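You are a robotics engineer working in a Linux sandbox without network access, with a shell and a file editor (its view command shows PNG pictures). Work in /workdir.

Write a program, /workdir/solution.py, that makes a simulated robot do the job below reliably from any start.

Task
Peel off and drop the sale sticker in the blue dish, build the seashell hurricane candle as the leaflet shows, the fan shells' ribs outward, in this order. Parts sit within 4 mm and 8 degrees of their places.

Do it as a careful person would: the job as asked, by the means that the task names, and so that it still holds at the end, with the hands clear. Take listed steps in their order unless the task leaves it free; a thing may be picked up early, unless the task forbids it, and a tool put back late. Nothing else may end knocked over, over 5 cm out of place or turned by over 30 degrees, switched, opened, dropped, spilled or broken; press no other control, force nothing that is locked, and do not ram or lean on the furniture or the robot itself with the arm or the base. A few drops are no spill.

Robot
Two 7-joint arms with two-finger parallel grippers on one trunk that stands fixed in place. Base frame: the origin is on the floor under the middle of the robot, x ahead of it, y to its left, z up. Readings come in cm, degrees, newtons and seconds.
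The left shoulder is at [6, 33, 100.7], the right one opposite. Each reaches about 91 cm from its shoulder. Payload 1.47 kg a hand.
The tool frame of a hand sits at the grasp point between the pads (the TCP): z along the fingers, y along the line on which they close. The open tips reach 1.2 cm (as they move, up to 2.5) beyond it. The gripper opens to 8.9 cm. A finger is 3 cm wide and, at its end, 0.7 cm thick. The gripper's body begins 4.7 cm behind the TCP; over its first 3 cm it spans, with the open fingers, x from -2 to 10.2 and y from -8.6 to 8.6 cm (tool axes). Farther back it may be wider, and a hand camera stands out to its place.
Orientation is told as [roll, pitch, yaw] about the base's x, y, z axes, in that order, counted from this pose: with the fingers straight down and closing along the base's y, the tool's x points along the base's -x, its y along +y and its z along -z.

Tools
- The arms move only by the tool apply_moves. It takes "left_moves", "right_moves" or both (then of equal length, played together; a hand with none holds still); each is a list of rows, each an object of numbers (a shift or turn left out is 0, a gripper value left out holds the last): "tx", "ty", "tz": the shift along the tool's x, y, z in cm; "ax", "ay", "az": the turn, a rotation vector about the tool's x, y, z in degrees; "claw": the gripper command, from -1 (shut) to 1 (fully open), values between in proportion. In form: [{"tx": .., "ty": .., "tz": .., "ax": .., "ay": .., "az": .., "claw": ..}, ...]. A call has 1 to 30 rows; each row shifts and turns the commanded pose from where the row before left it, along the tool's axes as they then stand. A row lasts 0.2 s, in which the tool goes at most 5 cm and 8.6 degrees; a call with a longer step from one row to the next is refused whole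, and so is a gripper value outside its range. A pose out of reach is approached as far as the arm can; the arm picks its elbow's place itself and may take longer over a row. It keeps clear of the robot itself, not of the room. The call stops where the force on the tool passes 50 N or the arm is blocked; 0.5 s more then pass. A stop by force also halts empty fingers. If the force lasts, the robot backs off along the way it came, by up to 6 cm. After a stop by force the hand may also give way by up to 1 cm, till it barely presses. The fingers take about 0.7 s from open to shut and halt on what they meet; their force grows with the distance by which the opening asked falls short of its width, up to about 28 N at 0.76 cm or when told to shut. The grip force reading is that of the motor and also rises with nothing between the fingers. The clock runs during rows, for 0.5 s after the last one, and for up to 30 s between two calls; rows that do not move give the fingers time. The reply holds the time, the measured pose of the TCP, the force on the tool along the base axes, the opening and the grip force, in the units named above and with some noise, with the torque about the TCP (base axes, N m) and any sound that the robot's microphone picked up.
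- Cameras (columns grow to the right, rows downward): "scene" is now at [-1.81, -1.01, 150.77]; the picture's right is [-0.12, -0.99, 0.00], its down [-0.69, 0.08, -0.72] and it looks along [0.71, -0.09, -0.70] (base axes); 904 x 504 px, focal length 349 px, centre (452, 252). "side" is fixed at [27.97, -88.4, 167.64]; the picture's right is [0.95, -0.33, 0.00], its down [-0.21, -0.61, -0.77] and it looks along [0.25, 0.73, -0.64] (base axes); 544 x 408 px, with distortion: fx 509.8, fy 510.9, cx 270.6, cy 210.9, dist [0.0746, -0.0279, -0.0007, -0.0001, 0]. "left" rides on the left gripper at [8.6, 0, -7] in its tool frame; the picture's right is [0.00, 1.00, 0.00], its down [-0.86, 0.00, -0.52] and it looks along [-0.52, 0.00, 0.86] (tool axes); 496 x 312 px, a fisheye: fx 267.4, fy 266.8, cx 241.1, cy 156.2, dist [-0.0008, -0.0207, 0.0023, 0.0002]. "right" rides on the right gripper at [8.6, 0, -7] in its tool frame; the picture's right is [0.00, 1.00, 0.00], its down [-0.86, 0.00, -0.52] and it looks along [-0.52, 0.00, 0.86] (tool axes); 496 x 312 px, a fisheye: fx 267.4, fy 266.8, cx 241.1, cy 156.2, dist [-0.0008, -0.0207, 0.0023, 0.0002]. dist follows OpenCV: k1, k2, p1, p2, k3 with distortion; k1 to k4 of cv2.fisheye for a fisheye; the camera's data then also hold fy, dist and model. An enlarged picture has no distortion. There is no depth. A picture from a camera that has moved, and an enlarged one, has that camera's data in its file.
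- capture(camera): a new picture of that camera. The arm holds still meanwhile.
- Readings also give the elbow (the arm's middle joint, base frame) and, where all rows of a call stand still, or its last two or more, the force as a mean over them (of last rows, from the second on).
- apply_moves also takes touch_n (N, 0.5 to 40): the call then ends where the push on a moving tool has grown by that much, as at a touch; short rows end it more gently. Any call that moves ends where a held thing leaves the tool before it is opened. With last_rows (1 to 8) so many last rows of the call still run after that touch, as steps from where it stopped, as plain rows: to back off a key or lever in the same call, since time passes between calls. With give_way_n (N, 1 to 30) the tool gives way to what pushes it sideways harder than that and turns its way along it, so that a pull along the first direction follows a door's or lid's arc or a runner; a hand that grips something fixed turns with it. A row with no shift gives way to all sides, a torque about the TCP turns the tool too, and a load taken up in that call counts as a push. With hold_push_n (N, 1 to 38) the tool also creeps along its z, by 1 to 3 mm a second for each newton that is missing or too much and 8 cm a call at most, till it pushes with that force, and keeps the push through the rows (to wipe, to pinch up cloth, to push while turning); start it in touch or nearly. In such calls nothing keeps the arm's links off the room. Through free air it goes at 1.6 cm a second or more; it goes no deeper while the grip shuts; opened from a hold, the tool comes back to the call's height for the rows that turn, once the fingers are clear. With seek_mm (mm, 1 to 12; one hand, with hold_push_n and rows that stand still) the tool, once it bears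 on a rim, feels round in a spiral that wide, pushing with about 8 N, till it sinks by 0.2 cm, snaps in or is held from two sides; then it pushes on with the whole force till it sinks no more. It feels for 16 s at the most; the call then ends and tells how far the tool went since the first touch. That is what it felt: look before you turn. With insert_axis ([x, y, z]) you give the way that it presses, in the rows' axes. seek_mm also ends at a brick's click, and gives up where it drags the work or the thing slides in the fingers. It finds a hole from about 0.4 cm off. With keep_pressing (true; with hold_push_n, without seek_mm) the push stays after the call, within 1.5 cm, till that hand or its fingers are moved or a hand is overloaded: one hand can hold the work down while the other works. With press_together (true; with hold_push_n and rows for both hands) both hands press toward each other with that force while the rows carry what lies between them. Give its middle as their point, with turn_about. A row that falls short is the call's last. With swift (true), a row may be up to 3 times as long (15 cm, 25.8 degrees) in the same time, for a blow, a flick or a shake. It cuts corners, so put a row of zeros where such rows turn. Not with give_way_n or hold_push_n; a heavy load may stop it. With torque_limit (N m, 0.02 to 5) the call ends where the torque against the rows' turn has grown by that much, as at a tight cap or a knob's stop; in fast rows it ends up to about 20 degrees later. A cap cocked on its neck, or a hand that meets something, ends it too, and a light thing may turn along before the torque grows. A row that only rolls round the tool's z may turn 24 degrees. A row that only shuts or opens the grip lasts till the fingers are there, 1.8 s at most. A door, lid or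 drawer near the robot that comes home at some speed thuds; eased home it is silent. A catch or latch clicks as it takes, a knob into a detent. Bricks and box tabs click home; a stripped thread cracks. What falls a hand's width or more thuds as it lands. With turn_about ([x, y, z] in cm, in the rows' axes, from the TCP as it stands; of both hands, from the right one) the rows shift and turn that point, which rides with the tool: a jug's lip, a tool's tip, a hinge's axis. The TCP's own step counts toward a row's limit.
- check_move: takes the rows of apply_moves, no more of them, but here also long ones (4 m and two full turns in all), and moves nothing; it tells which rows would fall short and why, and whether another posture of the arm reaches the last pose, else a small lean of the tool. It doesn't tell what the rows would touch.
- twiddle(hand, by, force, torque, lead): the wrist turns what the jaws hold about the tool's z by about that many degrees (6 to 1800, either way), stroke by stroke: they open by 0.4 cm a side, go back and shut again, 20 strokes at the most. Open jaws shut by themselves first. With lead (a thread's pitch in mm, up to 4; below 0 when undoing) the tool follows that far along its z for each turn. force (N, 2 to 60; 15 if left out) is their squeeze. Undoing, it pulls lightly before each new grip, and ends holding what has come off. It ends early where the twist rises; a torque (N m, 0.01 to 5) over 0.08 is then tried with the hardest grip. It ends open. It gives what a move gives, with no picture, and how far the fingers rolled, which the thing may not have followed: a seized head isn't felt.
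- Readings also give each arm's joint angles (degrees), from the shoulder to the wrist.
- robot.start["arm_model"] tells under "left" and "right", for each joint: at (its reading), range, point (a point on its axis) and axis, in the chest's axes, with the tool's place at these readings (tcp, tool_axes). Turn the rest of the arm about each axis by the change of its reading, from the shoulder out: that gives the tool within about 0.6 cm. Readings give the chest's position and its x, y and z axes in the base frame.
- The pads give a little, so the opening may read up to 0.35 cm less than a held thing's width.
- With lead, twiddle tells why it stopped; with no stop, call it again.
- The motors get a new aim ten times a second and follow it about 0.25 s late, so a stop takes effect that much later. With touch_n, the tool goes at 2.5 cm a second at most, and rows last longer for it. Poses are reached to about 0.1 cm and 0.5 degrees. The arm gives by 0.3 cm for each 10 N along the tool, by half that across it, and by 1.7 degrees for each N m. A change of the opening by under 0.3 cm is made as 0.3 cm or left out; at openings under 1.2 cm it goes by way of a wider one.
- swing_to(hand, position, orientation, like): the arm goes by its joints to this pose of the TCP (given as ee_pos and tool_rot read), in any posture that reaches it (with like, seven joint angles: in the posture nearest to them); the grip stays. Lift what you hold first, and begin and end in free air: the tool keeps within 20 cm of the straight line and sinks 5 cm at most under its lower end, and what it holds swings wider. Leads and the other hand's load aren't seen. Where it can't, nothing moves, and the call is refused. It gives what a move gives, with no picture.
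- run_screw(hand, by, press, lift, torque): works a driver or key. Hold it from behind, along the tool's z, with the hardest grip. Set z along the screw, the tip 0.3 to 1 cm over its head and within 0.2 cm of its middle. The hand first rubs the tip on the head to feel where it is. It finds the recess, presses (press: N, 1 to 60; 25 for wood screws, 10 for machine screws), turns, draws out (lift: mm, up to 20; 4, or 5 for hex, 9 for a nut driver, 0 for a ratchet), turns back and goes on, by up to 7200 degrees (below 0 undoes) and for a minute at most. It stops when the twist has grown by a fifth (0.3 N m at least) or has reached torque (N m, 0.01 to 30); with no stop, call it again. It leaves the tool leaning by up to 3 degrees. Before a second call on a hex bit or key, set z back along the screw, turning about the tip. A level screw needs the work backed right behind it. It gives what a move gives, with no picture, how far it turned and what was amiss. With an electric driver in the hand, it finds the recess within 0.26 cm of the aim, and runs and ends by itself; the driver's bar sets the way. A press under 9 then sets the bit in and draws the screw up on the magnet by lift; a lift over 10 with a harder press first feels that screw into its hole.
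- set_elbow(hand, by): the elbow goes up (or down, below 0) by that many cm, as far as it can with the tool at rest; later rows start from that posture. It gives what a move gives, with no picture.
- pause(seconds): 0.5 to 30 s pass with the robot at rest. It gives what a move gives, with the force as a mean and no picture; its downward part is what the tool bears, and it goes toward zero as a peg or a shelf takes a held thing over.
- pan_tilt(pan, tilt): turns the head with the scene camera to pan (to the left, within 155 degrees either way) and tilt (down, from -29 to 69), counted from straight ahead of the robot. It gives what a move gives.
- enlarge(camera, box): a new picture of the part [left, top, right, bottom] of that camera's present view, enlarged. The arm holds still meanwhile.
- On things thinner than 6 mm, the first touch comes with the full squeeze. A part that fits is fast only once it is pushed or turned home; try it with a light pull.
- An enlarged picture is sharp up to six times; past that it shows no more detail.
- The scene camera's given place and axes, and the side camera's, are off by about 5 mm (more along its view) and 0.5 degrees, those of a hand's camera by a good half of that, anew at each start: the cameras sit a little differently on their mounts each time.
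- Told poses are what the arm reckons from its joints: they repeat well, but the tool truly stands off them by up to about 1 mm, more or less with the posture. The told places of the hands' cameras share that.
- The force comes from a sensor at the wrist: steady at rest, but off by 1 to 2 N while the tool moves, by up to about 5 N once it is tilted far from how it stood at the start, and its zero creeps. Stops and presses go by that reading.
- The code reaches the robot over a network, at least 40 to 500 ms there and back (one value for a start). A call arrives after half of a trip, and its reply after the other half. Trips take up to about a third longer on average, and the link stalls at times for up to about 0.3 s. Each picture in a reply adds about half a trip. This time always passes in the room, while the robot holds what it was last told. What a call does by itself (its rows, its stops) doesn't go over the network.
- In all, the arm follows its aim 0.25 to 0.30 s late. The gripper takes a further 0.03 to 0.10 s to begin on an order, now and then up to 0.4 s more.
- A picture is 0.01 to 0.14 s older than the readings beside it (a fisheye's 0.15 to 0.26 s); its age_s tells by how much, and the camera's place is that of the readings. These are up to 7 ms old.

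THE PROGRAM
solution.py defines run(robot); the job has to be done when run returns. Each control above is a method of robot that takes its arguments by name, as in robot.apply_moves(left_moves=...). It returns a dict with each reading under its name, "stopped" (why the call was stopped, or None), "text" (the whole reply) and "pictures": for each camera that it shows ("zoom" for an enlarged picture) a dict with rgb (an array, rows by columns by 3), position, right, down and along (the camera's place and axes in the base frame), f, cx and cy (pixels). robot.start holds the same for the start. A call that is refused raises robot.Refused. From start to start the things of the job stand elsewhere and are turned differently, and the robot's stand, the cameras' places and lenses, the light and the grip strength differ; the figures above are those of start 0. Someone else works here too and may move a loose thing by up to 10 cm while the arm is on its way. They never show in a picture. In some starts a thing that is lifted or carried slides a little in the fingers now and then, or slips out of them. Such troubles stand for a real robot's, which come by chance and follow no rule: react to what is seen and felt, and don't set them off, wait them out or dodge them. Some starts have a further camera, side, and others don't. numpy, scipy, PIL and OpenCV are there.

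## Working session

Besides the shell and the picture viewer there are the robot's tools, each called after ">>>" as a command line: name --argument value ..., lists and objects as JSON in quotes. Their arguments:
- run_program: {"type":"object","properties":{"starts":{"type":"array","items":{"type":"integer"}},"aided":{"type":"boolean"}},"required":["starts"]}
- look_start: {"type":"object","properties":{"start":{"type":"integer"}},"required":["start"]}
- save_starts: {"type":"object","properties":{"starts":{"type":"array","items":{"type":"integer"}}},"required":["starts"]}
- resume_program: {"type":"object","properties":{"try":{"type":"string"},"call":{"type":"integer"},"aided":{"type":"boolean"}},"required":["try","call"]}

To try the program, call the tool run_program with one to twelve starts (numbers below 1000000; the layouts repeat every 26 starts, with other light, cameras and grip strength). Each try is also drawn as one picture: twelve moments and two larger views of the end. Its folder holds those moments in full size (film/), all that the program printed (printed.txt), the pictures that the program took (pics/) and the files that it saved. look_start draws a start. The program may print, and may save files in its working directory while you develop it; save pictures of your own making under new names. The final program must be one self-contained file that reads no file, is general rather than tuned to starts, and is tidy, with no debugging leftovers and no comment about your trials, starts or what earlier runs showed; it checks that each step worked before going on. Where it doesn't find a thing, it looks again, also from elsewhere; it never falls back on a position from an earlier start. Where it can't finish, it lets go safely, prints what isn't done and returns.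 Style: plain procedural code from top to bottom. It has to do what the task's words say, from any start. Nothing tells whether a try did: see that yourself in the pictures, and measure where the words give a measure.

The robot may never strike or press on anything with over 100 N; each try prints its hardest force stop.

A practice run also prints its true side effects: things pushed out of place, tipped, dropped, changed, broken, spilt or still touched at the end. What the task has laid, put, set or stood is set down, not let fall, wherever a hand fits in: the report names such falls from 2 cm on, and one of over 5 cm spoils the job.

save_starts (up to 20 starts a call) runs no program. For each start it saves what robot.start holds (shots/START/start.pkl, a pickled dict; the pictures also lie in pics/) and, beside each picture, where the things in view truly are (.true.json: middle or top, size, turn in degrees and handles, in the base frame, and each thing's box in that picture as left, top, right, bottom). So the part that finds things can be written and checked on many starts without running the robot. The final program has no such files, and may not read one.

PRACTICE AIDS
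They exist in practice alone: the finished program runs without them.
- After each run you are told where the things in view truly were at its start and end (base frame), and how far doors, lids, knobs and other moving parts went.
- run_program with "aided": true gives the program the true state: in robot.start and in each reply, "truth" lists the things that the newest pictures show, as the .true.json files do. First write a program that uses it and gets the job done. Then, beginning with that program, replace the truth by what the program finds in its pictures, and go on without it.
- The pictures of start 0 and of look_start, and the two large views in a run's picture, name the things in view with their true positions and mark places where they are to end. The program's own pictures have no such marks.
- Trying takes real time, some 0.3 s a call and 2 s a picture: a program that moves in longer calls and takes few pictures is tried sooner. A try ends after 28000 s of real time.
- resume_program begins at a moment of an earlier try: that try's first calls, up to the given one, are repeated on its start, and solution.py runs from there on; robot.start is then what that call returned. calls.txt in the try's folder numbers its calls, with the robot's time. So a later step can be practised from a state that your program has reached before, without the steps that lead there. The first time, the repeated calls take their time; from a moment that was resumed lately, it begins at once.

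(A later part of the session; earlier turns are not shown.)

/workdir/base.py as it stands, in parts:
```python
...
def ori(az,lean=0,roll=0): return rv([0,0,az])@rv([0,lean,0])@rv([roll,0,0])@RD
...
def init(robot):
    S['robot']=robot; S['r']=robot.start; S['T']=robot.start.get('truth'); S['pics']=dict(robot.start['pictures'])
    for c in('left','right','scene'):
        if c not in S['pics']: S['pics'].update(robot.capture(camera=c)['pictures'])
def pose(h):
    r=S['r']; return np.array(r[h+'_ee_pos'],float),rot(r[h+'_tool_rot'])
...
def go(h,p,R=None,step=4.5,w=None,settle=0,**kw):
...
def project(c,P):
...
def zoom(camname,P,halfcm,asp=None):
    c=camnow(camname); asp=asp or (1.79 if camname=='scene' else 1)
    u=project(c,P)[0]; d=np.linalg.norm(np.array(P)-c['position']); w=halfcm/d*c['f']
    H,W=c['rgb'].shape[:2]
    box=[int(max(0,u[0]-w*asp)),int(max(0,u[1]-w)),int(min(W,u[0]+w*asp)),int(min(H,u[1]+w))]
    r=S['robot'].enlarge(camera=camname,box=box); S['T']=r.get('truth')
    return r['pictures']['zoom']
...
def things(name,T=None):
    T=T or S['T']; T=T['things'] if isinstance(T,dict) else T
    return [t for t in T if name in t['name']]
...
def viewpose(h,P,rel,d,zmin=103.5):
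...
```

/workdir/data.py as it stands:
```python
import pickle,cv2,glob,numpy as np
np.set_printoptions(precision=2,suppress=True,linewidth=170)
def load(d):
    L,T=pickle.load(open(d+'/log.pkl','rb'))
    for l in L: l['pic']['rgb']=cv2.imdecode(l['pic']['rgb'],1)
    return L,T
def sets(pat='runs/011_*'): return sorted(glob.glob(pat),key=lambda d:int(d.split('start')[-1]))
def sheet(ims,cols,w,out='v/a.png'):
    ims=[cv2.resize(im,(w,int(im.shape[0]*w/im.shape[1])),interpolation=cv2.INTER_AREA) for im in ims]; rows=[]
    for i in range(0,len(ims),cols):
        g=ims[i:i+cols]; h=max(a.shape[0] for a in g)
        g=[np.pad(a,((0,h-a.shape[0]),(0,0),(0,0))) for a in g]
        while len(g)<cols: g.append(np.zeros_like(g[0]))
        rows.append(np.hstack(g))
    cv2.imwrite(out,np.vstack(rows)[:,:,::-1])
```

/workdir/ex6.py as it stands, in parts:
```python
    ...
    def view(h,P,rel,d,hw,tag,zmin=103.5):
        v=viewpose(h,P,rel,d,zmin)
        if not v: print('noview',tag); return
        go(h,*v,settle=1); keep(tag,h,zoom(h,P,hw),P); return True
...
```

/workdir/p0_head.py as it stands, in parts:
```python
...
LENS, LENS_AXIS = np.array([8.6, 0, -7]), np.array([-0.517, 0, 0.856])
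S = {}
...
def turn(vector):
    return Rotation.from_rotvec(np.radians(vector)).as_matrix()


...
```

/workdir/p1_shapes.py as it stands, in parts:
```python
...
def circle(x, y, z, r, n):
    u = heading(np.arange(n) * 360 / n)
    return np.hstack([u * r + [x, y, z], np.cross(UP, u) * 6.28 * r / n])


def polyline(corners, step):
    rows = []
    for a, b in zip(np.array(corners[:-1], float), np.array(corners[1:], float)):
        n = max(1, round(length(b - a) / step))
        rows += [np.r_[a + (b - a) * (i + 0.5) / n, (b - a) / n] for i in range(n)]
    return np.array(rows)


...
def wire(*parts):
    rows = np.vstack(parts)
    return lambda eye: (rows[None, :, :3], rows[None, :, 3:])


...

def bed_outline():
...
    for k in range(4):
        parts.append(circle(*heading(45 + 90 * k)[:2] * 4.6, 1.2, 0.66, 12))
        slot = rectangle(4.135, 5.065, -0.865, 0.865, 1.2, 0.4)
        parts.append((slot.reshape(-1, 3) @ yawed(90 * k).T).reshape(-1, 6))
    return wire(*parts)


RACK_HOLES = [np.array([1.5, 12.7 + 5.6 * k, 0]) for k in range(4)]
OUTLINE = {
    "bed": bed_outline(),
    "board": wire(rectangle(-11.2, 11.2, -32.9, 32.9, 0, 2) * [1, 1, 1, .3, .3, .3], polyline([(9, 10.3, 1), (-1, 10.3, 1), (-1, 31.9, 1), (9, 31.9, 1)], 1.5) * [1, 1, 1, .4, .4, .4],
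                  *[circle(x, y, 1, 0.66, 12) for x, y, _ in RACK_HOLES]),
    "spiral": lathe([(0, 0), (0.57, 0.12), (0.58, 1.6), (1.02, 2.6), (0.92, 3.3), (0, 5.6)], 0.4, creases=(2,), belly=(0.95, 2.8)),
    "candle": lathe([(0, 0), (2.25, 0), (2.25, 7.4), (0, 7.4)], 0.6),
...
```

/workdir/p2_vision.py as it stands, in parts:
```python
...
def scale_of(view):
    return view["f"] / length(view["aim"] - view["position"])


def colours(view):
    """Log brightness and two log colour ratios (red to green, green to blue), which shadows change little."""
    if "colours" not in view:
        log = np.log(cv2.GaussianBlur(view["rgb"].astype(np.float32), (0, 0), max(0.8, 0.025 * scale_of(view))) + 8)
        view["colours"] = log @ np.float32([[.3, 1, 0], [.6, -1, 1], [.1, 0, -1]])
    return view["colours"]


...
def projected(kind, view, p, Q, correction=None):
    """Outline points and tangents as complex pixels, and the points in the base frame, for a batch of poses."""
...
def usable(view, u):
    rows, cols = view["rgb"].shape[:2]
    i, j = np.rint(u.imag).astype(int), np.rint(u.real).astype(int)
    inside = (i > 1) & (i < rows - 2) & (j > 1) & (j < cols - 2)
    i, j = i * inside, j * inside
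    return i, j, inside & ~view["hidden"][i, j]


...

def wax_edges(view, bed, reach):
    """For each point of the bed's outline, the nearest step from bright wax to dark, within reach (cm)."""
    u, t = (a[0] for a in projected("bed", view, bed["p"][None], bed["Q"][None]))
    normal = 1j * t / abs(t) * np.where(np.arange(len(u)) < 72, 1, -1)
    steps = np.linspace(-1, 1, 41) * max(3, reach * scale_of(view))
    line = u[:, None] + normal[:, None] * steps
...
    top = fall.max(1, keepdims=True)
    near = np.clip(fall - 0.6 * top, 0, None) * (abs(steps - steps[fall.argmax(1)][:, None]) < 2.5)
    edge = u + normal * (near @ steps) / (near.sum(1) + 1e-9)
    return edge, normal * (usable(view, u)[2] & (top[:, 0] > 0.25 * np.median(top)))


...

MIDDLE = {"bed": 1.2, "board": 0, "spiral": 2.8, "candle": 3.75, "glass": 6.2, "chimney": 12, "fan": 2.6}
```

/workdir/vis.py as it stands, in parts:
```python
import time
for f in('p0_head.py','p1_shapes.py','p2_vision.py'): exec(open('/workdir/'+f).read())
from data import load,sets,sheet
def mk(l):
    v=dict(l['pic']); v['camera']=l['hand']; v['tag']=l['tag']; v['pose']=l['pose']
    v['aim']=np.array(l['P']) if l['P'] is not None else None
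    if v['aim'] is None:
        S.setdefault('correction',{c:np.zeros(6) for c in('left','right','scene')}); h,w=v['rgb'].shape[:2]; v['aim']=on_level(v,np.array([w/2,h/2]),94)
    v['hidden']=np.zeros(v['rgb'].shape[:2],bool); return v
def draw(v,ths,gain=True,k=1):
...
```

View /workdir/v/a.png

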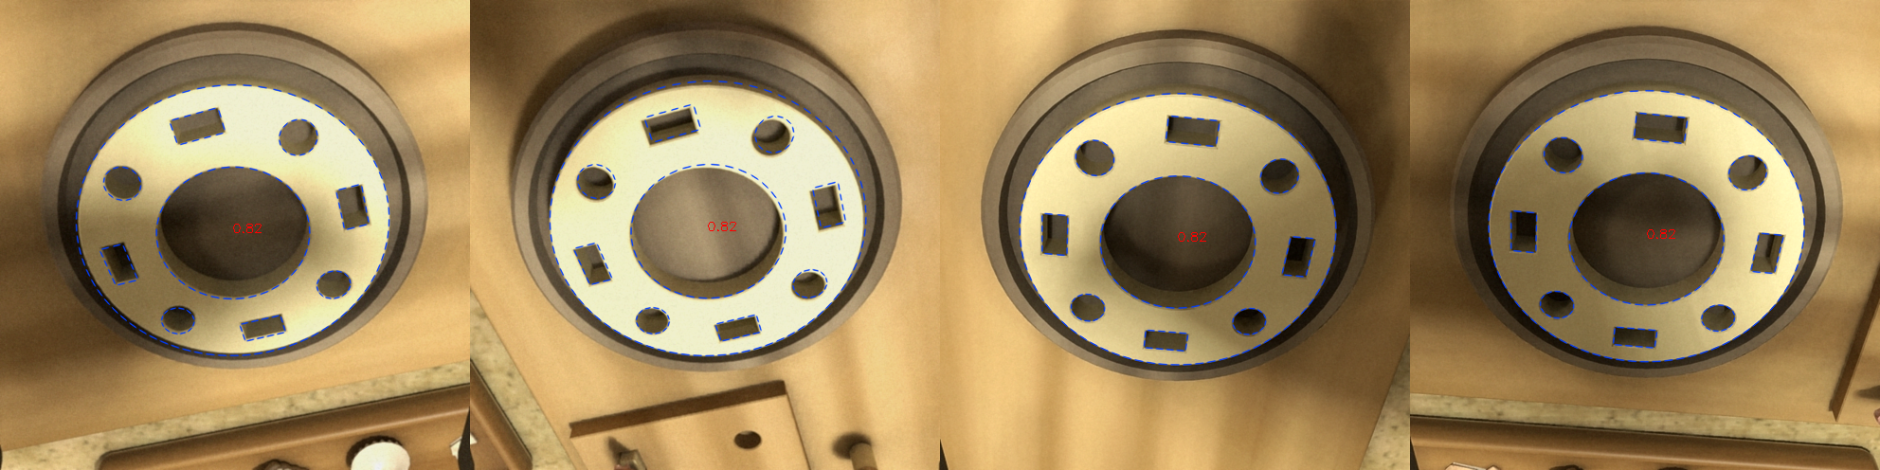

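```bash
cd /workdir; cat > t5.py <<'E'
from vis import *
import pickle
L,T=load('runs/011_start9')
ims=[]
for l in L:
    if l['tag']=='fingers' and len(ims)<2:
        im=(255*(l['pic']['rgb']/255.)**.5).astype('uint8'); ims.append(cv2.resize(im[110:],None,fx=3.6,fy=3.6,interpolation=cv2.INTER_CUBIC))
sheet(ims,1,1786)
L=pickle.load(open('runs/007_start0/log.pkl','rb')); print([(l['tag'],l['hand'],l['pic']['rgb'].shape) for l in L][:6])
E
python3 t5.py
```

```text
[('grip', 'right', (504, 904, 3)), ('grip', 'right', (504, 904, 3)), ('grip', 'right', (504, 904, 3)), ('grip', 'right', (504, 904, 3)), ('grip', 'right', (504, 904, 3)), ('grip', 'right', (504, 904, 3))]
```

View /workdir/v/a.png

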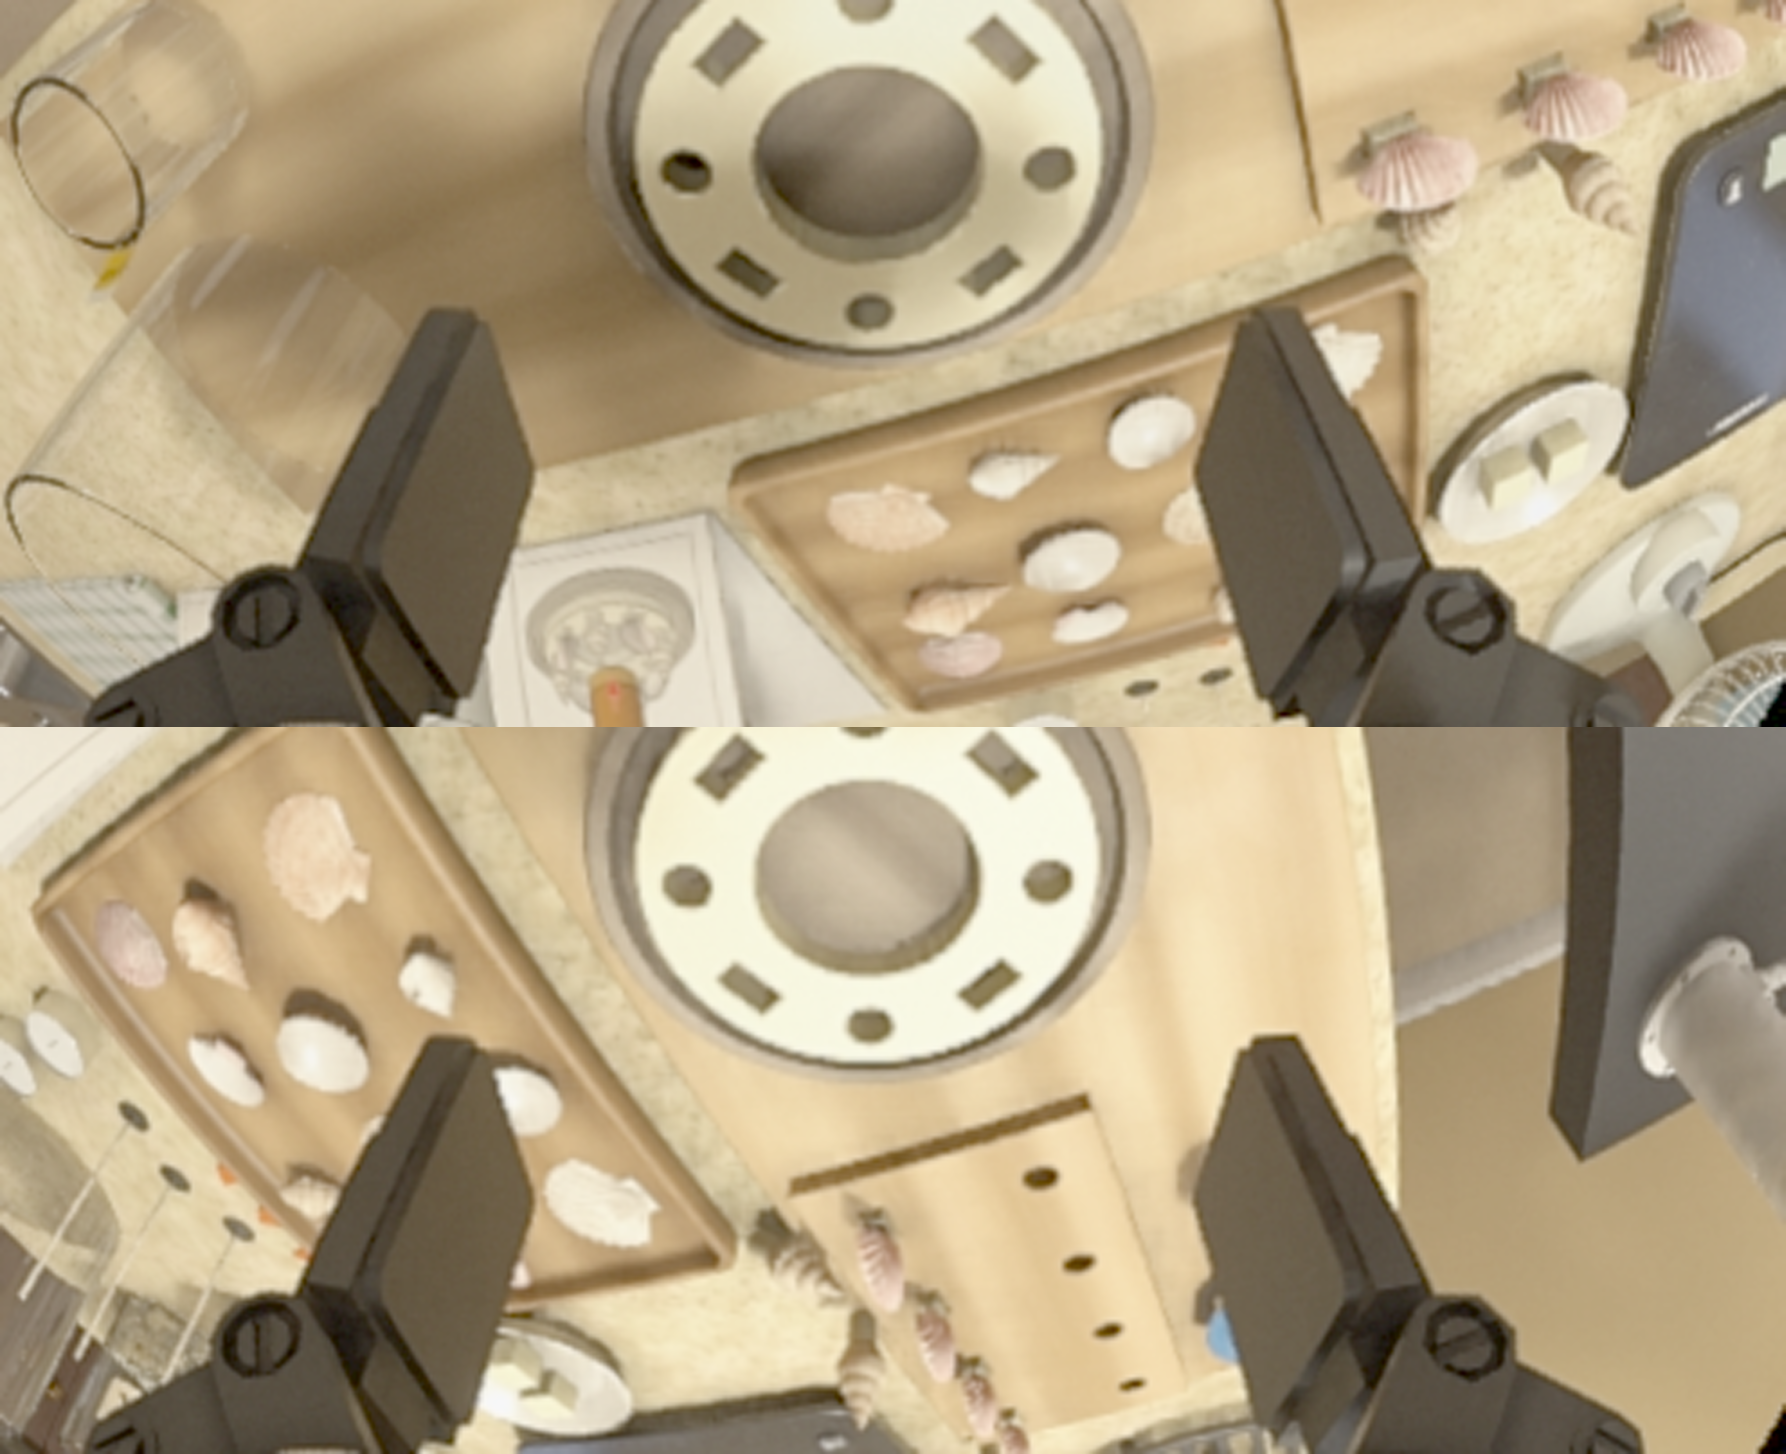

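```bash
cd /workdir; python3 - <<'E'
s=open('p2_vision.py').read()
a=s.index('def wax_edges'); b=s.index('MIDDLE = {')
s=s[:a]+'''def steps_to_dark(view, thing, reach):
    """For each outline point, the steepest step from bright (on its left) to dark within reach (cm)."""
    u, t = (a[0] for a in projected(thing["kind"], view, thing["p"][None], thing["Q"][None]))
    normal = 1j * t / abs(t)
    steps = np.linspace(-1, 1, 41) * max(3, reach * scale_of(view))
    line = u[:, None] + normal[:, None] * steps
    fall = -np.gradient(map_coordinates(np.exp(colours(view)[..., 0]), [line.imag, line.real], order=1), axis=1)
    top = fall.max(1, keepdims=True)
    near = np.clip(fall - 0.6 * top, 0, None) * (abs(steps - steps[fall.argmax(1)][:, None]) < 2.5)
    edge = u + normal * (near @ steps) / (near.sum(1) + 1e-9)
    return edge, normal * (usable(view, u)[2] & (top[:, 0] > 0.25 * np.median(top)))


def snap(thing, view, reaches, freedom, calibrate=False):
    """Fits the thing's pose, or else the camera's mounting, to steps in brightness. Freedom: 3 shifts, 3 turns."""
    def placed(x):
        if calibrate:
            return thing, x * freedom
        return dict(thing, p=thing["p"] + (x * freedom)[:3], Q=turn((x * freedom)[3:]) @ thing["Q"]), None

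    def misses(x):
        t, correction = placed(x)
        u = projected(t["kind"], view, t["p"][None], t["Q"][None], correction)[0][0]
        return np.r_[((u - edge) * np.conj(normal)).real / 0.7, x]

    x = S["correction"][view["camera"]] / freedom if calibrate else np.zeros(6)
    for reach in reaches:
        edge, normal = steps_to_dark(view, placed(x)[0], reach)
        x = least_squares(misses, x, loss="soft_l1" if reach > 0.2 else "cauchy", max_nfev=40).x
        if calibrate:
            S["correction"][view["camera"]] = x * freedom
    return dict(placed(x)[0], score=np.sum((abs(misses(x)[:-6]) < 2) & (normal != 0)) / len(normal))


'''+s[b:]
open('p2_vision.py','w').write(s)
s=open('p1_shapes.py').read()
s=s.replace('''    parts = [circle(0, 0, 1.2, 5.89, 72), circle(0, 0, 1.2, 2.9, 36)]''','''    parts = [circle(0, 0, 1.2, 2.9, 36)]''').replace('''    return wire(*parts)

''','''    return wire(circle(0, 0, 1.2, 5.89, 72), np.vstack(parts) * REVERSED)


def fingers_outline(y=4.445, tip=1.2, near=1.5, far=-1.4, thick=0.72, back=0):
    one = np.vstack([polyline([(far, y, tip - 3.4), (far, y, tip - 0.3)], 0.2), polyline([(-1.2, y, tip), (1.1, y, tip)], 0.2),
                     polyline([(near, y + 0.25, tip - back), (near, y + 0.62, tip - back)], 0.06),
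                     polyline([(near, y + thick, tip - 0.15), (near, y + thick, tip - 1)], 0.1)])
    return wire(one, one * [1, -1, 1, 1, -1, 1] * REVERSED)

''',1).replace('def bed_outline','REVERSED = [1, 1, 1, -1, -1, -1]\n\n\ndef bed_outline').replace('''    "bed": bed_outline(),''','''    "bed": bed_outline(),
    "fingers": fingers_outline(),''')
open('p1_shapes.py','w').write(s)
E
cat >> vis.py <<'E'
def unfish(l,P,half,n=496):
    from base import project
    p=l['pic']; v=dict(p); v.pop('model'); A=np.array([p['right'],p['down'],p['along']]).T; q=(P-p['position'])@A
    v['f']=n/2/half*q[2]; v['cx']=n/2-v['f']*q[0]/q[2]; v['cy']=n/2-v['f']*q[1]/q[2]
    u,w=np.meshgrid(np.arange(n),np.arange(n)); ray=np.dstack([(u-v['cx'])/v['f'],(w-v['cy'])/v['f'],np.ones_like(u)])
    m=project(p,p['position']+ray.reshape(-1,3)@A.T).reshape(n,n,2).astype('float32'); v['rgb']=cv2.remap(p['rgb'],m[...,0],m[...,1],cv2.INTER_CUBIC)
    return mk(dict(l,pic=v,P=P))
def fingview(l):
    p=l['pic']; A=np.array([p['right'],p['down'],p['along']]).T; B=np.array([[0,1,0],[-.856,0,-.517],[-.517,0,.856]]).T
    R=Rotation.from_matrix(A@B.T).as_matrix(); tcp=p['position']-R@LENS
    v=unfish(l,tcp+R@[0,0,.5],7); return v,dict(kind='fingers',p=tcp,Q=R)
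E
cat > t6.py <<'E'
from vis import *
S['correction']={c:np.zeros(6) for c in('left','right','scene')}
F=[]
for d in sets():
    L,T=load(d)
    for h in('left','right'):
        vs=[fingview(l) for l in L if l['tag']=='fingers' and l['hand']==h]
        if not F:
            l=[l for l in L if l['tag']=='fingers' and l['hand']==h][0]; p=l['pic']; print(l['pose'][1].T@(p['position']-l['pose'][0]),(l['pose'][1].T@p['along']*1000),l['opening'])
        F.append((h,vs))
g=np.array([4.445,1.2,1.5,-1.4,.72,0]); C=np.zeros((len(F),6)); fr=np.array([.2]*3+[.3]*3)
for it in range(3):
    OUTLINE['fingers']=fingers_outline(*g); E=[]
    for k,(h,vs) in enumerate(F):
        for v,t in vs:
            S['correction'][h]=np.zeros(6); r=snap(t,v,(.7,.4,.2,.1),fr,True); C[k]=S['correction'][h]; E.append((k,v,t,*steps_to_dark(v,t,.1)))
            if it==2: print(k,C[k],round(r['score'],2))
    def res(x):
        OUTLINE['fingers']=fingers_outline(*x[:6]); c=x[6:].reshape(-1,6)
        return np.concatenate([((projected('fingers',v,t['p'][None],t['Q'][None],c[k])[0][0]-e)*np.conj(n)).real/.7 for k,v,t,e,n in E]+[(c/fr).ravel()*2,[(x[0]-4.445)/.01]])
    x=least_squares(res,np.r_[g,C.ravel()],loss='soft_l1',max_nfev=10,x_scale='jac').x; g=x[:6]; print(g.round(3)*10,x[6:].reshape(-1,6).mean(0),x[6:].reshape(-1,6).std(0),np.median(abs(res(x))))
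ims=[]
for k in(0,5,9):
    S['correction'][F[k][0]]=x[6:].reshape(-1,6)[k]; ims.append(draw(F[k][1][0][0],[F[k][1][0][1]],k=2)[250:800])
sheet(ims,2,900)
E
python3 t6.py
```

```text
[ 8.52  0.05 -6.91] [-518.63    0.23  855.  ] 8.88Traceback (most recent call last):
  File "/workdir/t6.py", line 21, in <module>
    x=least_squares(res,np.r_[g,C.ravel()],loss='soft_l1',max_nfev=10,x_scale='jac').x; g=x[:6]; print(g.round(3)*10,x[6:].reshape(-1,6).mean(0),x[6:].reshape(-1,6).std(0),np.median(abs(res(x))))
      ~~~~~~~~~~~~~^^^^^^^^^^^^^^^^^^^^^^^^^^^^^^^^^^^^^^^^^^^^^^^^^^^^^^^^^^^^^^^^^
    return func(*args, **kwargs)
    vector_fun = VectorFunction(
        fun_wrapped,
    ...<6 lines>...
        workers=workers
    )
    self.J, dct = approx_derivative(
                  ~~~~~~~~~~~~~~~~~^
        self.fun_wrapped, self.x, f0=self.f, **finite_diff_options
        ^^^^^^^^^^^^^^^^^^^^^^^^^^^^^^^^^^^^^^^^^^^^^^^^^^^^^^^^^^
    )
    ^
    J, _nfev = _dense_difference(fun_wrapped, x0, f0, h,
               ~~~~~~~~~~~~~~~~~^^^^^^^^^^^^^^^^^^^^^^^^
                             use_one_sided, method,
                             ^^^^^^^^^^^^^^^^^^^^^^
                             mf)
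                             ^^^
    df = [f_eval - f0 for f_eval in f_evals]
                                    ^^^^^^^
    f = np.atleast_1d(self.fun(x, *self.args, **self.kwargs))
                      ~~~~~~~~^^^^^^^^^^^^^^^^^^^^^^^^^^^^^^
    return np.atleast_1d(self.fun(x))
                         ~~~~~~~~^^^
    return self.f(x, *self.args, **self.kwargs)
           ~~~~~~^^^^^^^^^^^^^^^^^^^^^^^^^^^^^^
  File "/workdir/t6.py", line 20, in res
    return np.concatenate([((projected('fingers',v,t['p'][None],t['Q'][None],c[k])[0][0]-e)*np.conj(n)).real/.7 for k,v,t,e,n in E]+[(c/fr).ravel()*2,[(x[0]-4.445)/.01]])
                             ~~~~~~~~~~~~~~~~~~~~~~~~~~~~~~~~~~~~~~~~~~~~~~~~~~~~~~~~~~~^~
ValueError: operands could not be broadcast together with shapes (80,) (82,) 
```

View /workdir/v/a.png

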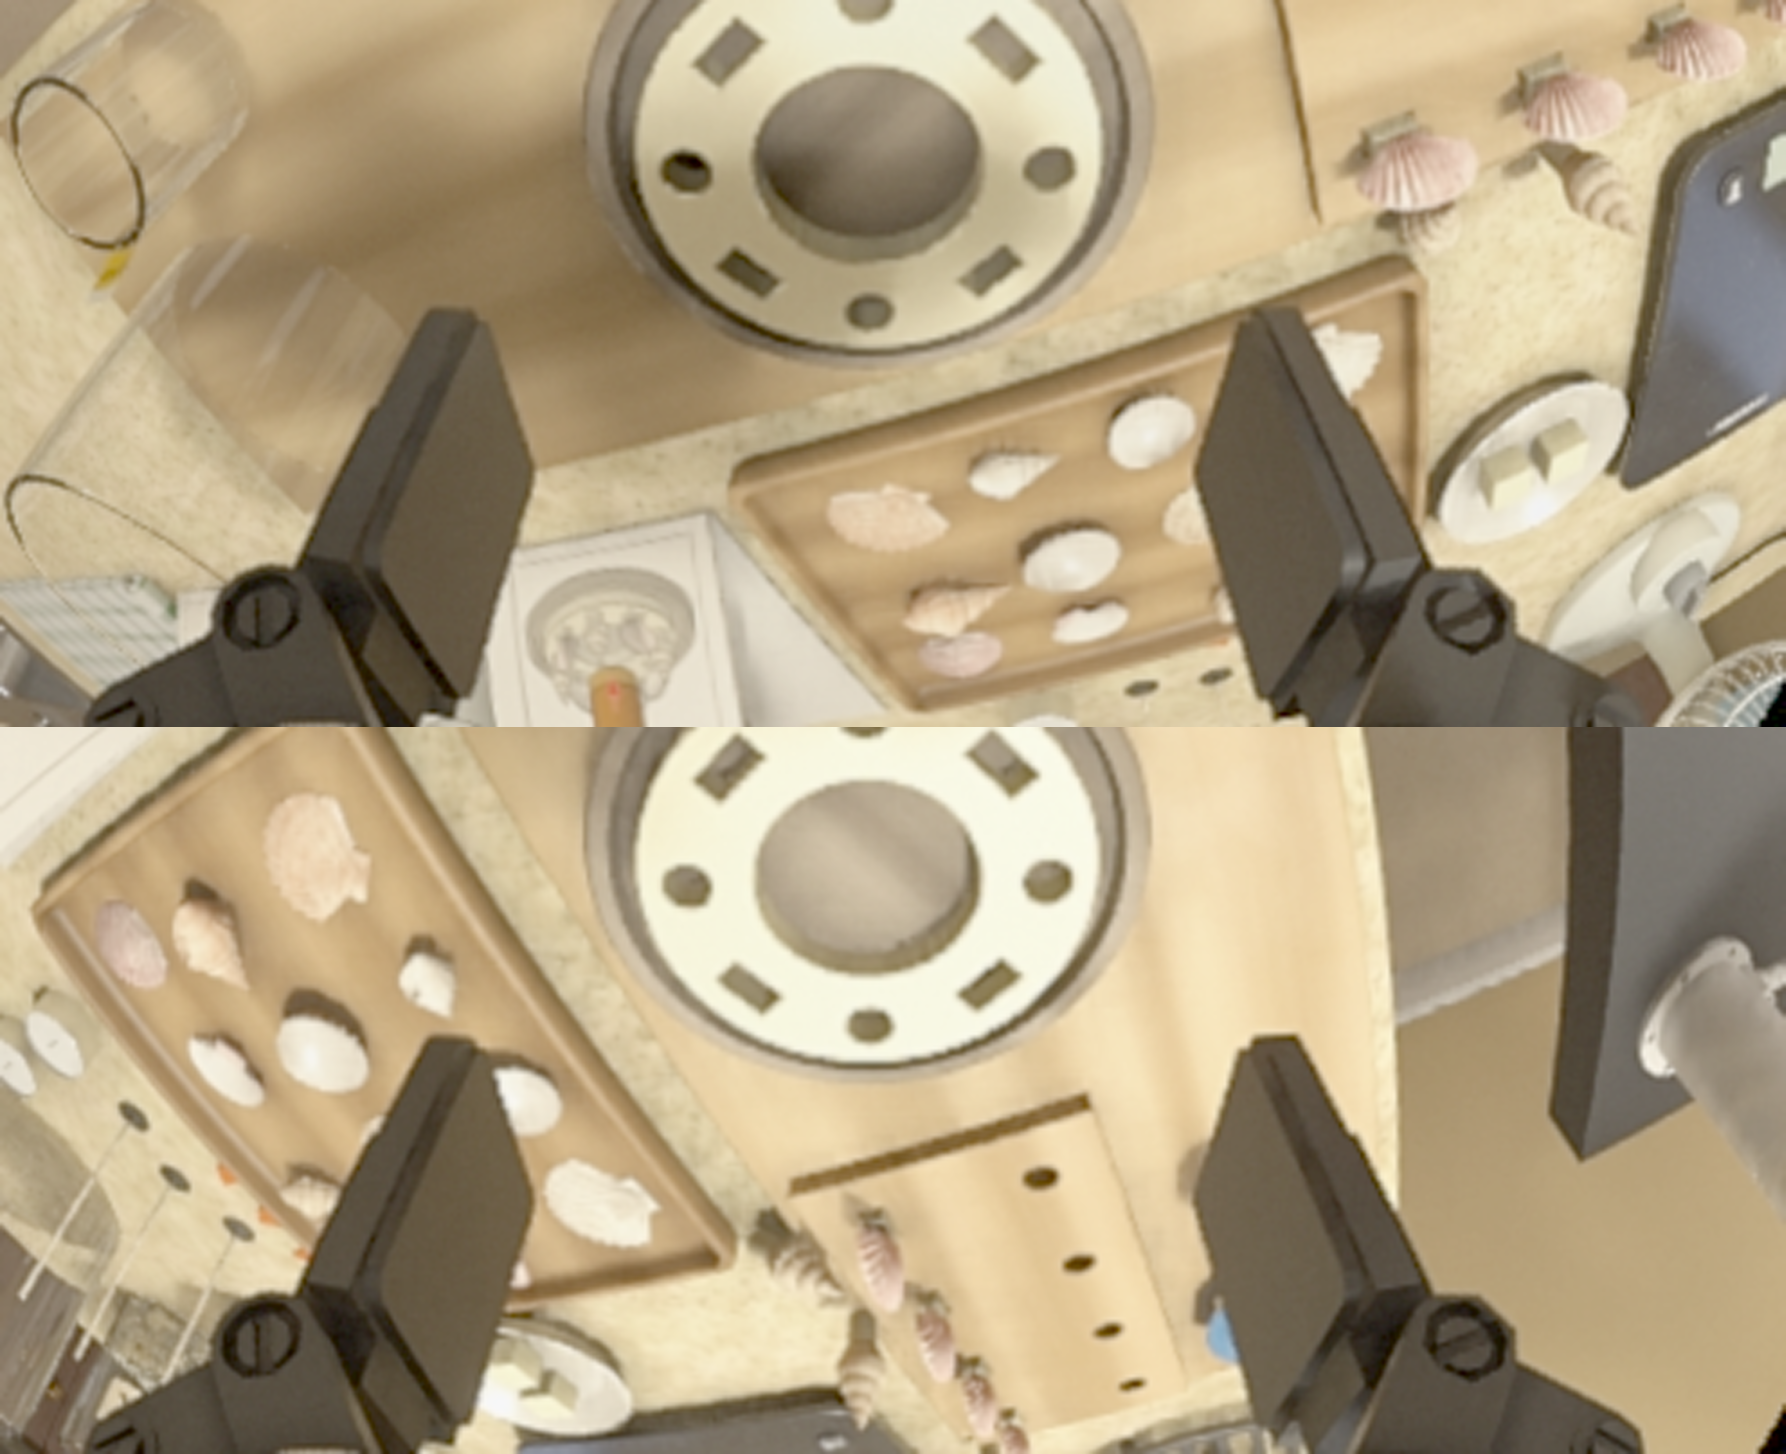

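```bash
cd /workdir; sed -i 's/(far, y, tip - 0.3)\], 0.2)/(far, y, tip - 0.2)], 0.2)/; s/(1.1, y, tip)\], 0.2)/(1.0, y, tip)], 0.2)/; s/(near, y + thick, tip - 1)\], 0.1)/(near, y + thick, tip - 0.95)], 0.1)/' p1_shapes.py
python3 - <<'E'
s=open('vis.py').read()
s=s.replace("    R=Rotation.from_matrix(A@B.T).as_matrix(); tcp=p['position']-R@LENS\n","    tcp,R=l['pose']\n")
open('vis.py','w').write(s)
s=open('t6.py').read()
s=s.replace("        if not F:\n","        if 1:\n").replace("(l['pose'][1].T@p['along']*1000),l['opening'])","(l['pose'][1].T@p['along']*1000),l['opening'],end=' | ')")
open('t6.py','w').write(s)
E
python3 t6.py 2>&1 | tail -32
```

```text
[ 8.52  0.05 -6.91] [-518.63    0.23  855.  ] 8.88 | [ 8.58 -0.02 -7.04] [-517.5    -0.37  855.63] 8.88 | [ 8.76 -0.06 -6.86] [-515.75    1.08  856.82] 8.88 | [ 8.68  0.04 -7.06] [-519.05    1.01  854.8 ] 8.88 | [ 8.7   0.12 -6.9 ] [-518.63   -0.19  854.96] 8.88 | [ 8.6   0.09 -7.06] [-517.58   -2.01  855.7 ] 8.88 | [ 8.71  0.01 -6.92] [-516.59    0.65  856.29] 8.88 | [ 8.68  0.03 -7.04] [-517.61    0.07  855.7 ] 8.88 | [ 8.63  0.07 -6.91] [-516.24    1.06  856.5 ] 8.87 | [ 8.63 -0.01 -7.  ] [-518.02    0.76  855.3 ] 8.87 | [ 8.53 -0.03 -6.87] [-516.77    0.44  856.1 ] 8.88 | [ 8.6  -0.06 -7.06] [-516.84    0.92  856.12] 8.88 | [ 52.92  22.19   6.44 -28.37   9.11  -0.39] [-0.04 -0.32 -0.5  -0.15  0.01  0.05] [0.15 0.2  0.31 0.23 0.07 0.12] 1.3021938300230707
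[ 78.17  67.4  -40.85 -88.06  16.53  -5.23] [-0.07 -0.12 -0.37 -0.15  0.03  0.03] [0.18 0.23 0.46 0.28 0.19 0.15] 0.9342329117669326
0 [-0.46  0.5  -0.35  1.1  -0.13 -0.66] 0.83
0 [-0.13  0.15  0.01 -0.04 -0.07  0.29] 0.65
1 [ 1.51  0.49 -0.56 -0.03 -2.86  4.22] 0.5
1 [-0.26 -0.04  0.33 -0.27 -0.13  0.33] 0.72
2 [ 0.39 -0.92  0.33 -2.73 -0.07  1.26] 0.78
2 [ 1.77  0.33 -0.61  0.06 -3.6   2.55] 0.65
3 [ 0.06 -0.06 -0.35 -1.62  0.19  0.22] 0.71
3 [ 0.04  0.25 -0.33 -0.22  0.05  0.1 ] 0.6
4 [-0.16  2.92 -0.65  9.34 -0.03  1.63] 0.51
4 [-0.32 -0.23  0.26  0.14 -0.08 -0.22] 0.7
5 [ 0.02 -0.01  0.18 -0.11  0.03 -0.33] 0.67
5 [-0.02 -0.11  0.18 -0.33  0.24 -0.51] 0.65
6 [-0.07  0.1  -1.23 -0.82  0.01 -0.95] 0.68
6 [-0.01 -0.19 -0.57 -0.    0.12  0.25] 0.74
7 [ 0.3  -0.06  0.21 -0.25  0.15 -0.24] 0.73
7 [ -2.28  -3.28   1.6  -11.25   6.72  -0.99] 0.45
8 [-0.87  0.04 -0.73  1.41  2.04 -0.54] 0.76
8 [ 0.16 -0.2  -0.71  1.12 -0.04  0.34] 0.7
9 [-0.19 -0.5  -0.15  0.06 -0.16 -0.04] 0.65
9 [ 0.97 -0.03 -0.47  1.26 -2.45  1.48] 0.73
10 [-0.08 -0.26 -1.15  1.28 -0.18  0.44] 0.8
10 [-0.12 -0.36 -0.94  0.78 -0.19 -0.01] 0.7
11 [ 0.77  0.06 -1.36  0.13 -0.87  1.42] 0.67
11 [ 0.   -1.23 -0.65 -3.13  0.21 -0.24] 0.66
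[ 76.59  67.16 -39.24 -81.37  19.16  -7.13] [ 0.03 -0.57 -0.37 -0.64 -0.02  0.39] [0.69 0.69 0.54 2.37 1.71 0.98] 0.9158843522297065
```

```bash
cd /workdir; cat > ex9.py <<'E'
def run(robot):
    init(robot); log=[]
    bed=np.array(things('wax bed',robot.start['truth'])[0]['centre'])
    def keep(tag,h,z,P=None): log.append(dict(tag=tag,hand=h,pic=z,P=P,pose=pose(h),opening=S['r'].get(h+'_opening')))
    go('left',[24,44,118],ori(100))
    for h in('right','left'):
        for rel in(135,-135,70):
            go(h,*viewpose(h,bed+[0,0,1.2],rel,24,106)); p0=pose(h)[0]; out=[]
            for k in range(3):
                S['r']=robot.pause(seconds=.5); out.append(pose(h)[0]-p0)
            z=zoom(h,bed+[0,0,1.2],8); keep('bed',h,z,bed+[0,0,1.2]); p,R=pose(h)
            if rel==135: print(h,*out,R.T@(z['position']-p),R.T@z['along']*1000,R.T@z['right']*1000)
            keep('fing',h,zoom(h,p+R@[0,0,.5],7),p+R@[0,0,.5])
        go(h,[24,44*(1 if h=='left' else -1),118],ori(100*(1 if h=='left' else -1)))
    for l in log: l['pic']['rgb']=cv2.imencode('.png',l['pic']['rgb'])[1]
    pickle.dump((log,things('',robot.start['truth'])),open('log.pkl','wb'))
E
cat base.py ex9.py > solution.py
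```

```text
(no output)
```

>>> run_program --starts '[0,1,2,8]' --aided true

```text
start 0: the program ran to its end; ended at 75 s after 42 calls; force stops 0; side effects: none; picture: runs/015_start0/film.png
truly, at the start (base frame, cm): sale sticker middle [42.2, -21.3, 97.9], turned -132.0 degrees; blue dish middle [45.6, 27.4, 93.1], turned 4.0 degrees; wax bed middle [53.8, -6.0, 93.4], turned -90.0 degrees; pink fan shell middle [61.2, 23.5, 94.4], turned -90.0 degrees; brown spiral shell middle [54.6, 29.1, 93.8], turned -178.0 degrees; pink fan shell middle [61.2, 17.9, 94.4], turned -90.0 degrees; brown spiral shell middle [68.1, 13.8, 93.8], turned -176.0 degrees; pink fan shell middle [61.2, 12.3, 94.4], turned -90.0 degrees; brown spiral shell middle [51.8, 14.0, 95.0], turned -135.0 degrees; pink fan shell middle [61.2, 6.7, 94.4], turned -90.0 degrees; brown spiral shell middle [50.7, 19.4, 95.0], turned -113.0 degrees; small glass middle [44.4, -23.3, 95.3], turned -132.0 degrees; tall orange candle middle [46.8, 8.0, 95.9], turned -90.0 degrees; glass chimney middle [60.5, -40.7, 97.8], turned -64.0 degrees; project board middle [53.8, -6.0, 92.1], turned -90.0 degrees; wax pouring pitcher middle [54.0, 42.0, 99.1], turned -130.0 degrees
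truly, at the end (base frame, cm): sale sticker middle [42.2, -21.3, 97.9], turned -132.0 degrees; blue dish middle [45.6, 27.4, 93.1], turned 4.0 degrees; wax bed middle [53.8, -6.0, 93.4], turned -90.0 degrees; pink fan shell middle [61.2, 23.5, 94.4], turned -90.0 degrees; brown spiral shell middle [54.6, 29.1, 93.8], turned -178.0 degrees; pink fan shell middle [61.2, 17.9, 94.4], turned -90.0 degrees; brown spiral shell middle [68.1, 13.8, 93.8], turned -176.0 degrees; pink fan shell middle [61.2, 12.3, 94.4], turned -90.0 degrees; brown spiral shell middle [51.8, 14.0, 95.0], turned -135.0 degrees; pink fan shell middle [61.2, 6.7, 94.4], turned -90.0 degrees; brown spiral shell middle [50.7, 19.4, 95.0], turned -113.0 degrees; small glass middle [44.4, -23.3, 95.3], turned -132.0 degrees; tall orange candle middle [46.8, 8.0, 95.9], turned -90.0 degrees; glass chimney middle [60.5, -40.7, 97.8], turned -64.0 degrees; wax pouring pitcher middle [54.0, 42.0, 99.1], turned -130.0 degrees; kettle switch middle [45.4, 64.2, 94.8], turned to 0.0 degrees (shut 0.0, open 14.0)
truly, parts that move: kettle switch turns from 0 (shut) to 14 (open) degrees: 0 at the start, 0 to 0 on the way, 0 at the end
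right [-0.03  0.    0.05] [-0.02  0.    0.05] [-0.03  0.    0.05] [ 8.6   0.03 -7.04] [-516.12    1.17  856.6 ] [  -0.48 1000.     -1.6 ]
left [ 0.01  0.   -0.01] [ 0.01  0.   -0.01] [ 0.01  0.   -0.01] [ 8.61  0.06 -6.9 ] [-516.97   -0.16  856.  ] [  -1.   1000.     -0.55]

start 1: the program ran to its end; ended at 73 s after 42 calls; force stops 0; side effects: none; picture: runs/015_start1/film.png
truly, at the start (base frame, cm): sale sticker middle [38.8, -25.7, 97.9], turned -36.0 degrees; blue dish middle [42.4, 27.0, 93.2], turned -89.0 degrees; wax bed middle [49.3, 0.9, 93.4], turned -89.0 degrees; pink fan shell middle [56.4, 30.4, 94.4], turned -89.0 degrees; brown spiral shell middle [59.8, 29.0, 95.0], turned 175.0 degrees; pink fan shell middle [56.4, 24.8, 94.4], turned -89.0 degrees; brown spiral shell middle [61.6, 21.9, 93.8], turned -68.0 degrees; pink fan shell middle [56.5, 19.2, 94.4], turned -89.0 degrees; brown spiral shell middle [50.6, 19.2, 95.0], turned -89.0 degrees; pink fan shell middle [56.5, 13.6, 94.4], turned -89.0 degrees; brown spiral shell middle [50.7, 13.6, 95.0], turned -89.0 degrees; small glass middle [40.6, -23.2, 95.3], turned -36.0 degrees; tall orange candle middle [43.8, 15.9, 95.9], turned 164.0 degrees; glass chimney middle [53.1, -24.6, 98.2], turned -89.0 degrees; project board middle [49.3, 0.9, 92.1], turned -89.0 degrees; wax pouring pitcher middle [49.0, 47.0, 99.1], turned -130.0 degrees
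truly, at the end (base frame, cm): sale sticker middle [38.8, -25.7, 97.9], turned -36.0 degrees; blue dish middle [42.4, 27.0, 93.2], turned -89.0 degrees; wax bed middle [49.3, 0.9, 93.4], turned -89.0 degrees; pink fan shell middle [56.4, 30.4, 94.4], turned -89.0 degrees; brown spiral shell middle [59.8, 29.0, 95.0], turned 175.0 degrees; pink fan shell middle [56.4, 24.8, 94.4], turned -89.0 degrees; brown spiral shell middle [61.6, 21.9, 93.8], turned -68.0 degrees; pink fan shell middle [56.5, 19.2, 94.4], turned -89.0 degrees; brown spiral shell middle [50.6, 19.2, 95.0], turned -89.0 degrees; pink fan shell middle [56.5, 13.6, 94.4], turned -89.0 degrees; brown spiral shell middle [50.7, 13.6, 95.0], turned -89.0 degrees; small glass middle [40.6, -23.2, 95.3], turned -36.0 degrees; tall orange candle middle [43.8, 15.9, 95.9], turned 164.0 degrees; glass chimney middle [53.1, -24.6, 98.2], turned -89.0 degrees; wax pouring pitcher middle [49.0, 47.0, 99.1], turned -130.0 degrees; trivet middle [49.0, 47.0, 91.9], turned -90.0 degrees
right [ 0.   -0.06 -0.06] [ 0.   -0.06 -0.06] [ 0.   -0.06 -0.06] [ 8.63  0.08 -7.02] [-516.64    0.92  856.21] [   0.72 1000.05   -0.65]
left [-0.01 -0.01  0.01] [-0.01 -0.01  0.01] [-0.01 -0.01  0.01] [ 8.66  0.09 -6.9 ] [-516.23    0.11  856.5 ] [  -0.2 1000.1   -0.2]
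SHORT left [ 24.  44. 118.] [ 23.83  43.87 117.86] [44.1  68.57]

start 2: the program ran to its end; ended at 80 s after 42 calls; force stops 0; side effects: none; picture: runs/015_start2/film.png
truly, at the start (base frame, cm): sale sticker middle [45.3, -24.8, 97.9], turned -90.0 degrees; blue dish middle [47.2, 19.9, 93.2], turned -13.0 degrees; wax bed middle [53.8, -11.0, 93.4], turned -90.0 degrees; pink fan shell middle [61.2, 18.5, 94.4], turned -90.0 degrees; brown spiral shell middle [57.9, 23.5, 93.8], turned 39.0 degrees; pink fan shell middle [61.2, 12.9, 94.4], turned -90.0 degrees; brown spiral shell middle [55.3, 12.9, 95.0], turned -90.0 degrees; pink fan shell middle [61.2, 7.3, 94.4], turned -90.0 degrees; brown spiral shell middle [48.2, 10.0, 95.0], turned 109.0 degrees; pink fan shell middle [61.2, 1.7, 94.4], turned -90.0 degrees; brown spiral shell middle [60.5, -24.9, 95.0], turned -5.0 degrees; small glass middle [48.3, -24.8, 95.3], turned -90.0 degrees; tall orange candle middle [44.4, 4.5, 95.9], turned 79.0 degrees; glass chimney middle [52.6, -38.1, 98.2], turned 51.0 degrees; project board middle [53.8, -11.0, 92.1], turned -90.0 degrees; wax pouring pitcher middle [54.0, 37.0, 99.1], turned -130.0 degrees
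truly, at the end (base frame, cm): sale sticker middle [45.3, -24.8, 97.9], turned -90.0 degrees; blue dish middle [47.2, 19.9, 93.2], turned -13.0 degrees; wax bed middle [53.8, -11.0, 93.4], turned -90.0 degrees; pink fan shell middle [61.2, 18.5, 94.4], turned -90.0 degrees; brown spiral shell middle [57.9, 23.5, 93.8], turned 39.0 degrees; pink fan shell middle [61.2, 12.9, 94.4], turned -90.0 degrees; brown spiral shell middle [55.3, 12.9, 95.0], turned -90.0 degrees; pink fan shell middle [61.2, 7.3, 94.4], turned -90.0 degrees; brown spiral shell middle [48.2, 10.0, 95.0], turned 109.0 degrees; pink fan shell middle [61.2, 1.7, 94.4], turned -90.0 degrees; brown spiral shell middle [60.5, -24.9, 95.0], turned -5.0 degrees; small glass middle [48.3, -24.8, 95.3], turned -90.0 degrees; tall orange candle middle [44.4, 4.5, 95.9], turned 79.0 degrees; glass chimney middle [52.6, -38.1, 98.2], turned 51.0 degrees; kettle switch middle [45.4, 59.2, 94.8], turned to 0.0 degrees (shut 0.0, open 14.0); wax pouring pitcher middle [54.0, 37.0, 99.1], turned -130.0 degrees
truly, parts that move: kettle switch turns from 0 (shut) to 14 (open) degrees: 0 at the start, 0 to 0 on the way, 0 at the end
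right [ 0.01 -0.02  0.01] [ 0.01 -0.02  0.01] [ 0.01 -0.02  0.01] [ 8.67 -0.04 -7.05] [-518.22    0.2   855.3 ] [ -0.41 999.95  -0.4 ]
SHORT left [ 52.66  -7.37 108.14] [ 52.79  -7.3  107.85] [ 62.92 148.23]
left [0.07 0.06 0.06] [0.07 0.06 0.07] [0.07 0.06 0.07] [ 8.72 -0.04 -6.89] [-517.58    0.52  855.7 ] [ -0.59 999.96  -0.85]
SHORT left [ 24.  44. 118.] [ 23.72  43.95 118.  ] [44.1  68.57]

start 8: the program ran to its end; ended at 71 s after 42 calls; force stops 0; side effects: none; picture: runs/015_start8/film.png
truly, at the start (base frame, cm): sale sticker middle [49.4, -22.7, 97.9], turned 171.0 degrees; blue dish middle [42.2, 15.2, 93.2], turned -90.0 degrees; wax bed middle [48.8, -11.0, 93.4], turned -90.0 degrees; pink fan shell middle [56.2, 18.5, 94.4], turned -90.0 degrees; brown spiral shell middle [51.1, 21.7, 95.0], turned -141.0 degrees; pink fan shell middle [56.2, 12.9, 94.4], turned -90.0 degrees; brown spiral shell middle [59.8, 10.3, 93.4], turned 24.0 degrees; pink fan shell middle [56.2, 7.3, 94.4], turned -90.0 degrees; brown spiral shell middle [44.4, 8.2, 95.0], turned 12.0 degrees; pink fan shell middle [56.2, 1.7, 94.4], turned -90.0 degrees; brown spiral shell middle [62.9, 5.9, 92.0], turned 91.0 degrees; small glass middle [48.9, -25.7, 95.3], turned 171.0 degrees; tall orange candle middle [41.8, 3.0, 95.9], turned -90.0 degrees; glass chimney middle [54.2, -47.0, 97.8], turned -49.0 degrees; project board middle [48.8, -11.0, 92.1], turned -90.0 degrees; whelk shell middle [66.0, -12.8, 92.3], turned 64.0 degrees
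truly, at the end (base frame, cm): sale sticker middle [49.4, -22.7, 97.9], turned 171.0 degrees; blue dish middle [42.2, 15.2, 93.2], turned -90.0 degrees; wax bed middle [48.8, -11.0, 93.4], turned -90.0 degrees; pink fan shell middle [56.2, 18.5, 94.4], turned -90.0 degrees; brown spiral shell middle [51.1, 21.7, 95.0], turned -141.0 degrees; pink fan shell middle [56.2, 12.9, 94.4], turned -90.0 degrees; brown spiral shell middle [59.8, 10.3, 93.4], turned 24.0 degrees; pink fan shell middle [56.2, 7.3, 94.4], turned -90.0 degrees; brown spiral shell middle [44.4, 8.2, 95.0], turned 12.0 degrees; pink fan shell middle [56.2, 1.7, 94.4], turned -90.0 degrees; brown spiral shell middle [62.9, 5.9, 92.0], turned 91.0 degrees; small glass middle [48.9, -25.7, 95.3], turned 171.0 degrees; tall orange candle middle [41.8, 3.0, 95.9], turned -90.0 degrees; glass chimney middle [54.2, -47.0, 97.8], turned -49.0 degrees; kettle switch middle [40.4, 59.2, 94.8], turned to 0.0 degrees (shut 0.0, open 14.0); wax pouring pitcher middle [49.0, 37.0, 99.1], turned -130.0 degrees
truly, parts that move: kettle switch turns from 0 (shut) to 14 (open) degrees: 0 at the start, 0 to 0 on the way, 0 at the end
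right [ 0.   -0.02  0.01] [ 0.   -0.02  0.01] [ 0.   -0.02  0.02] [ 8.53 -0.01 -7.02] [-516.99   -0.29  856.1 ] [  1.43 999.98   1.1 ]
left [ 0.02  0.04 -0.01] [ 0.02  0.04 -0.02] [ 0.02  0.04 -0.01] [ 8.52  0.   -6.89] [-517.23    0.9   855.9 ] [  2.26 999.97   0.2 ]
SHORT left [ 24.  44. 118.] [ 23.77  43.86 118.11] [44.1  68.57]
```

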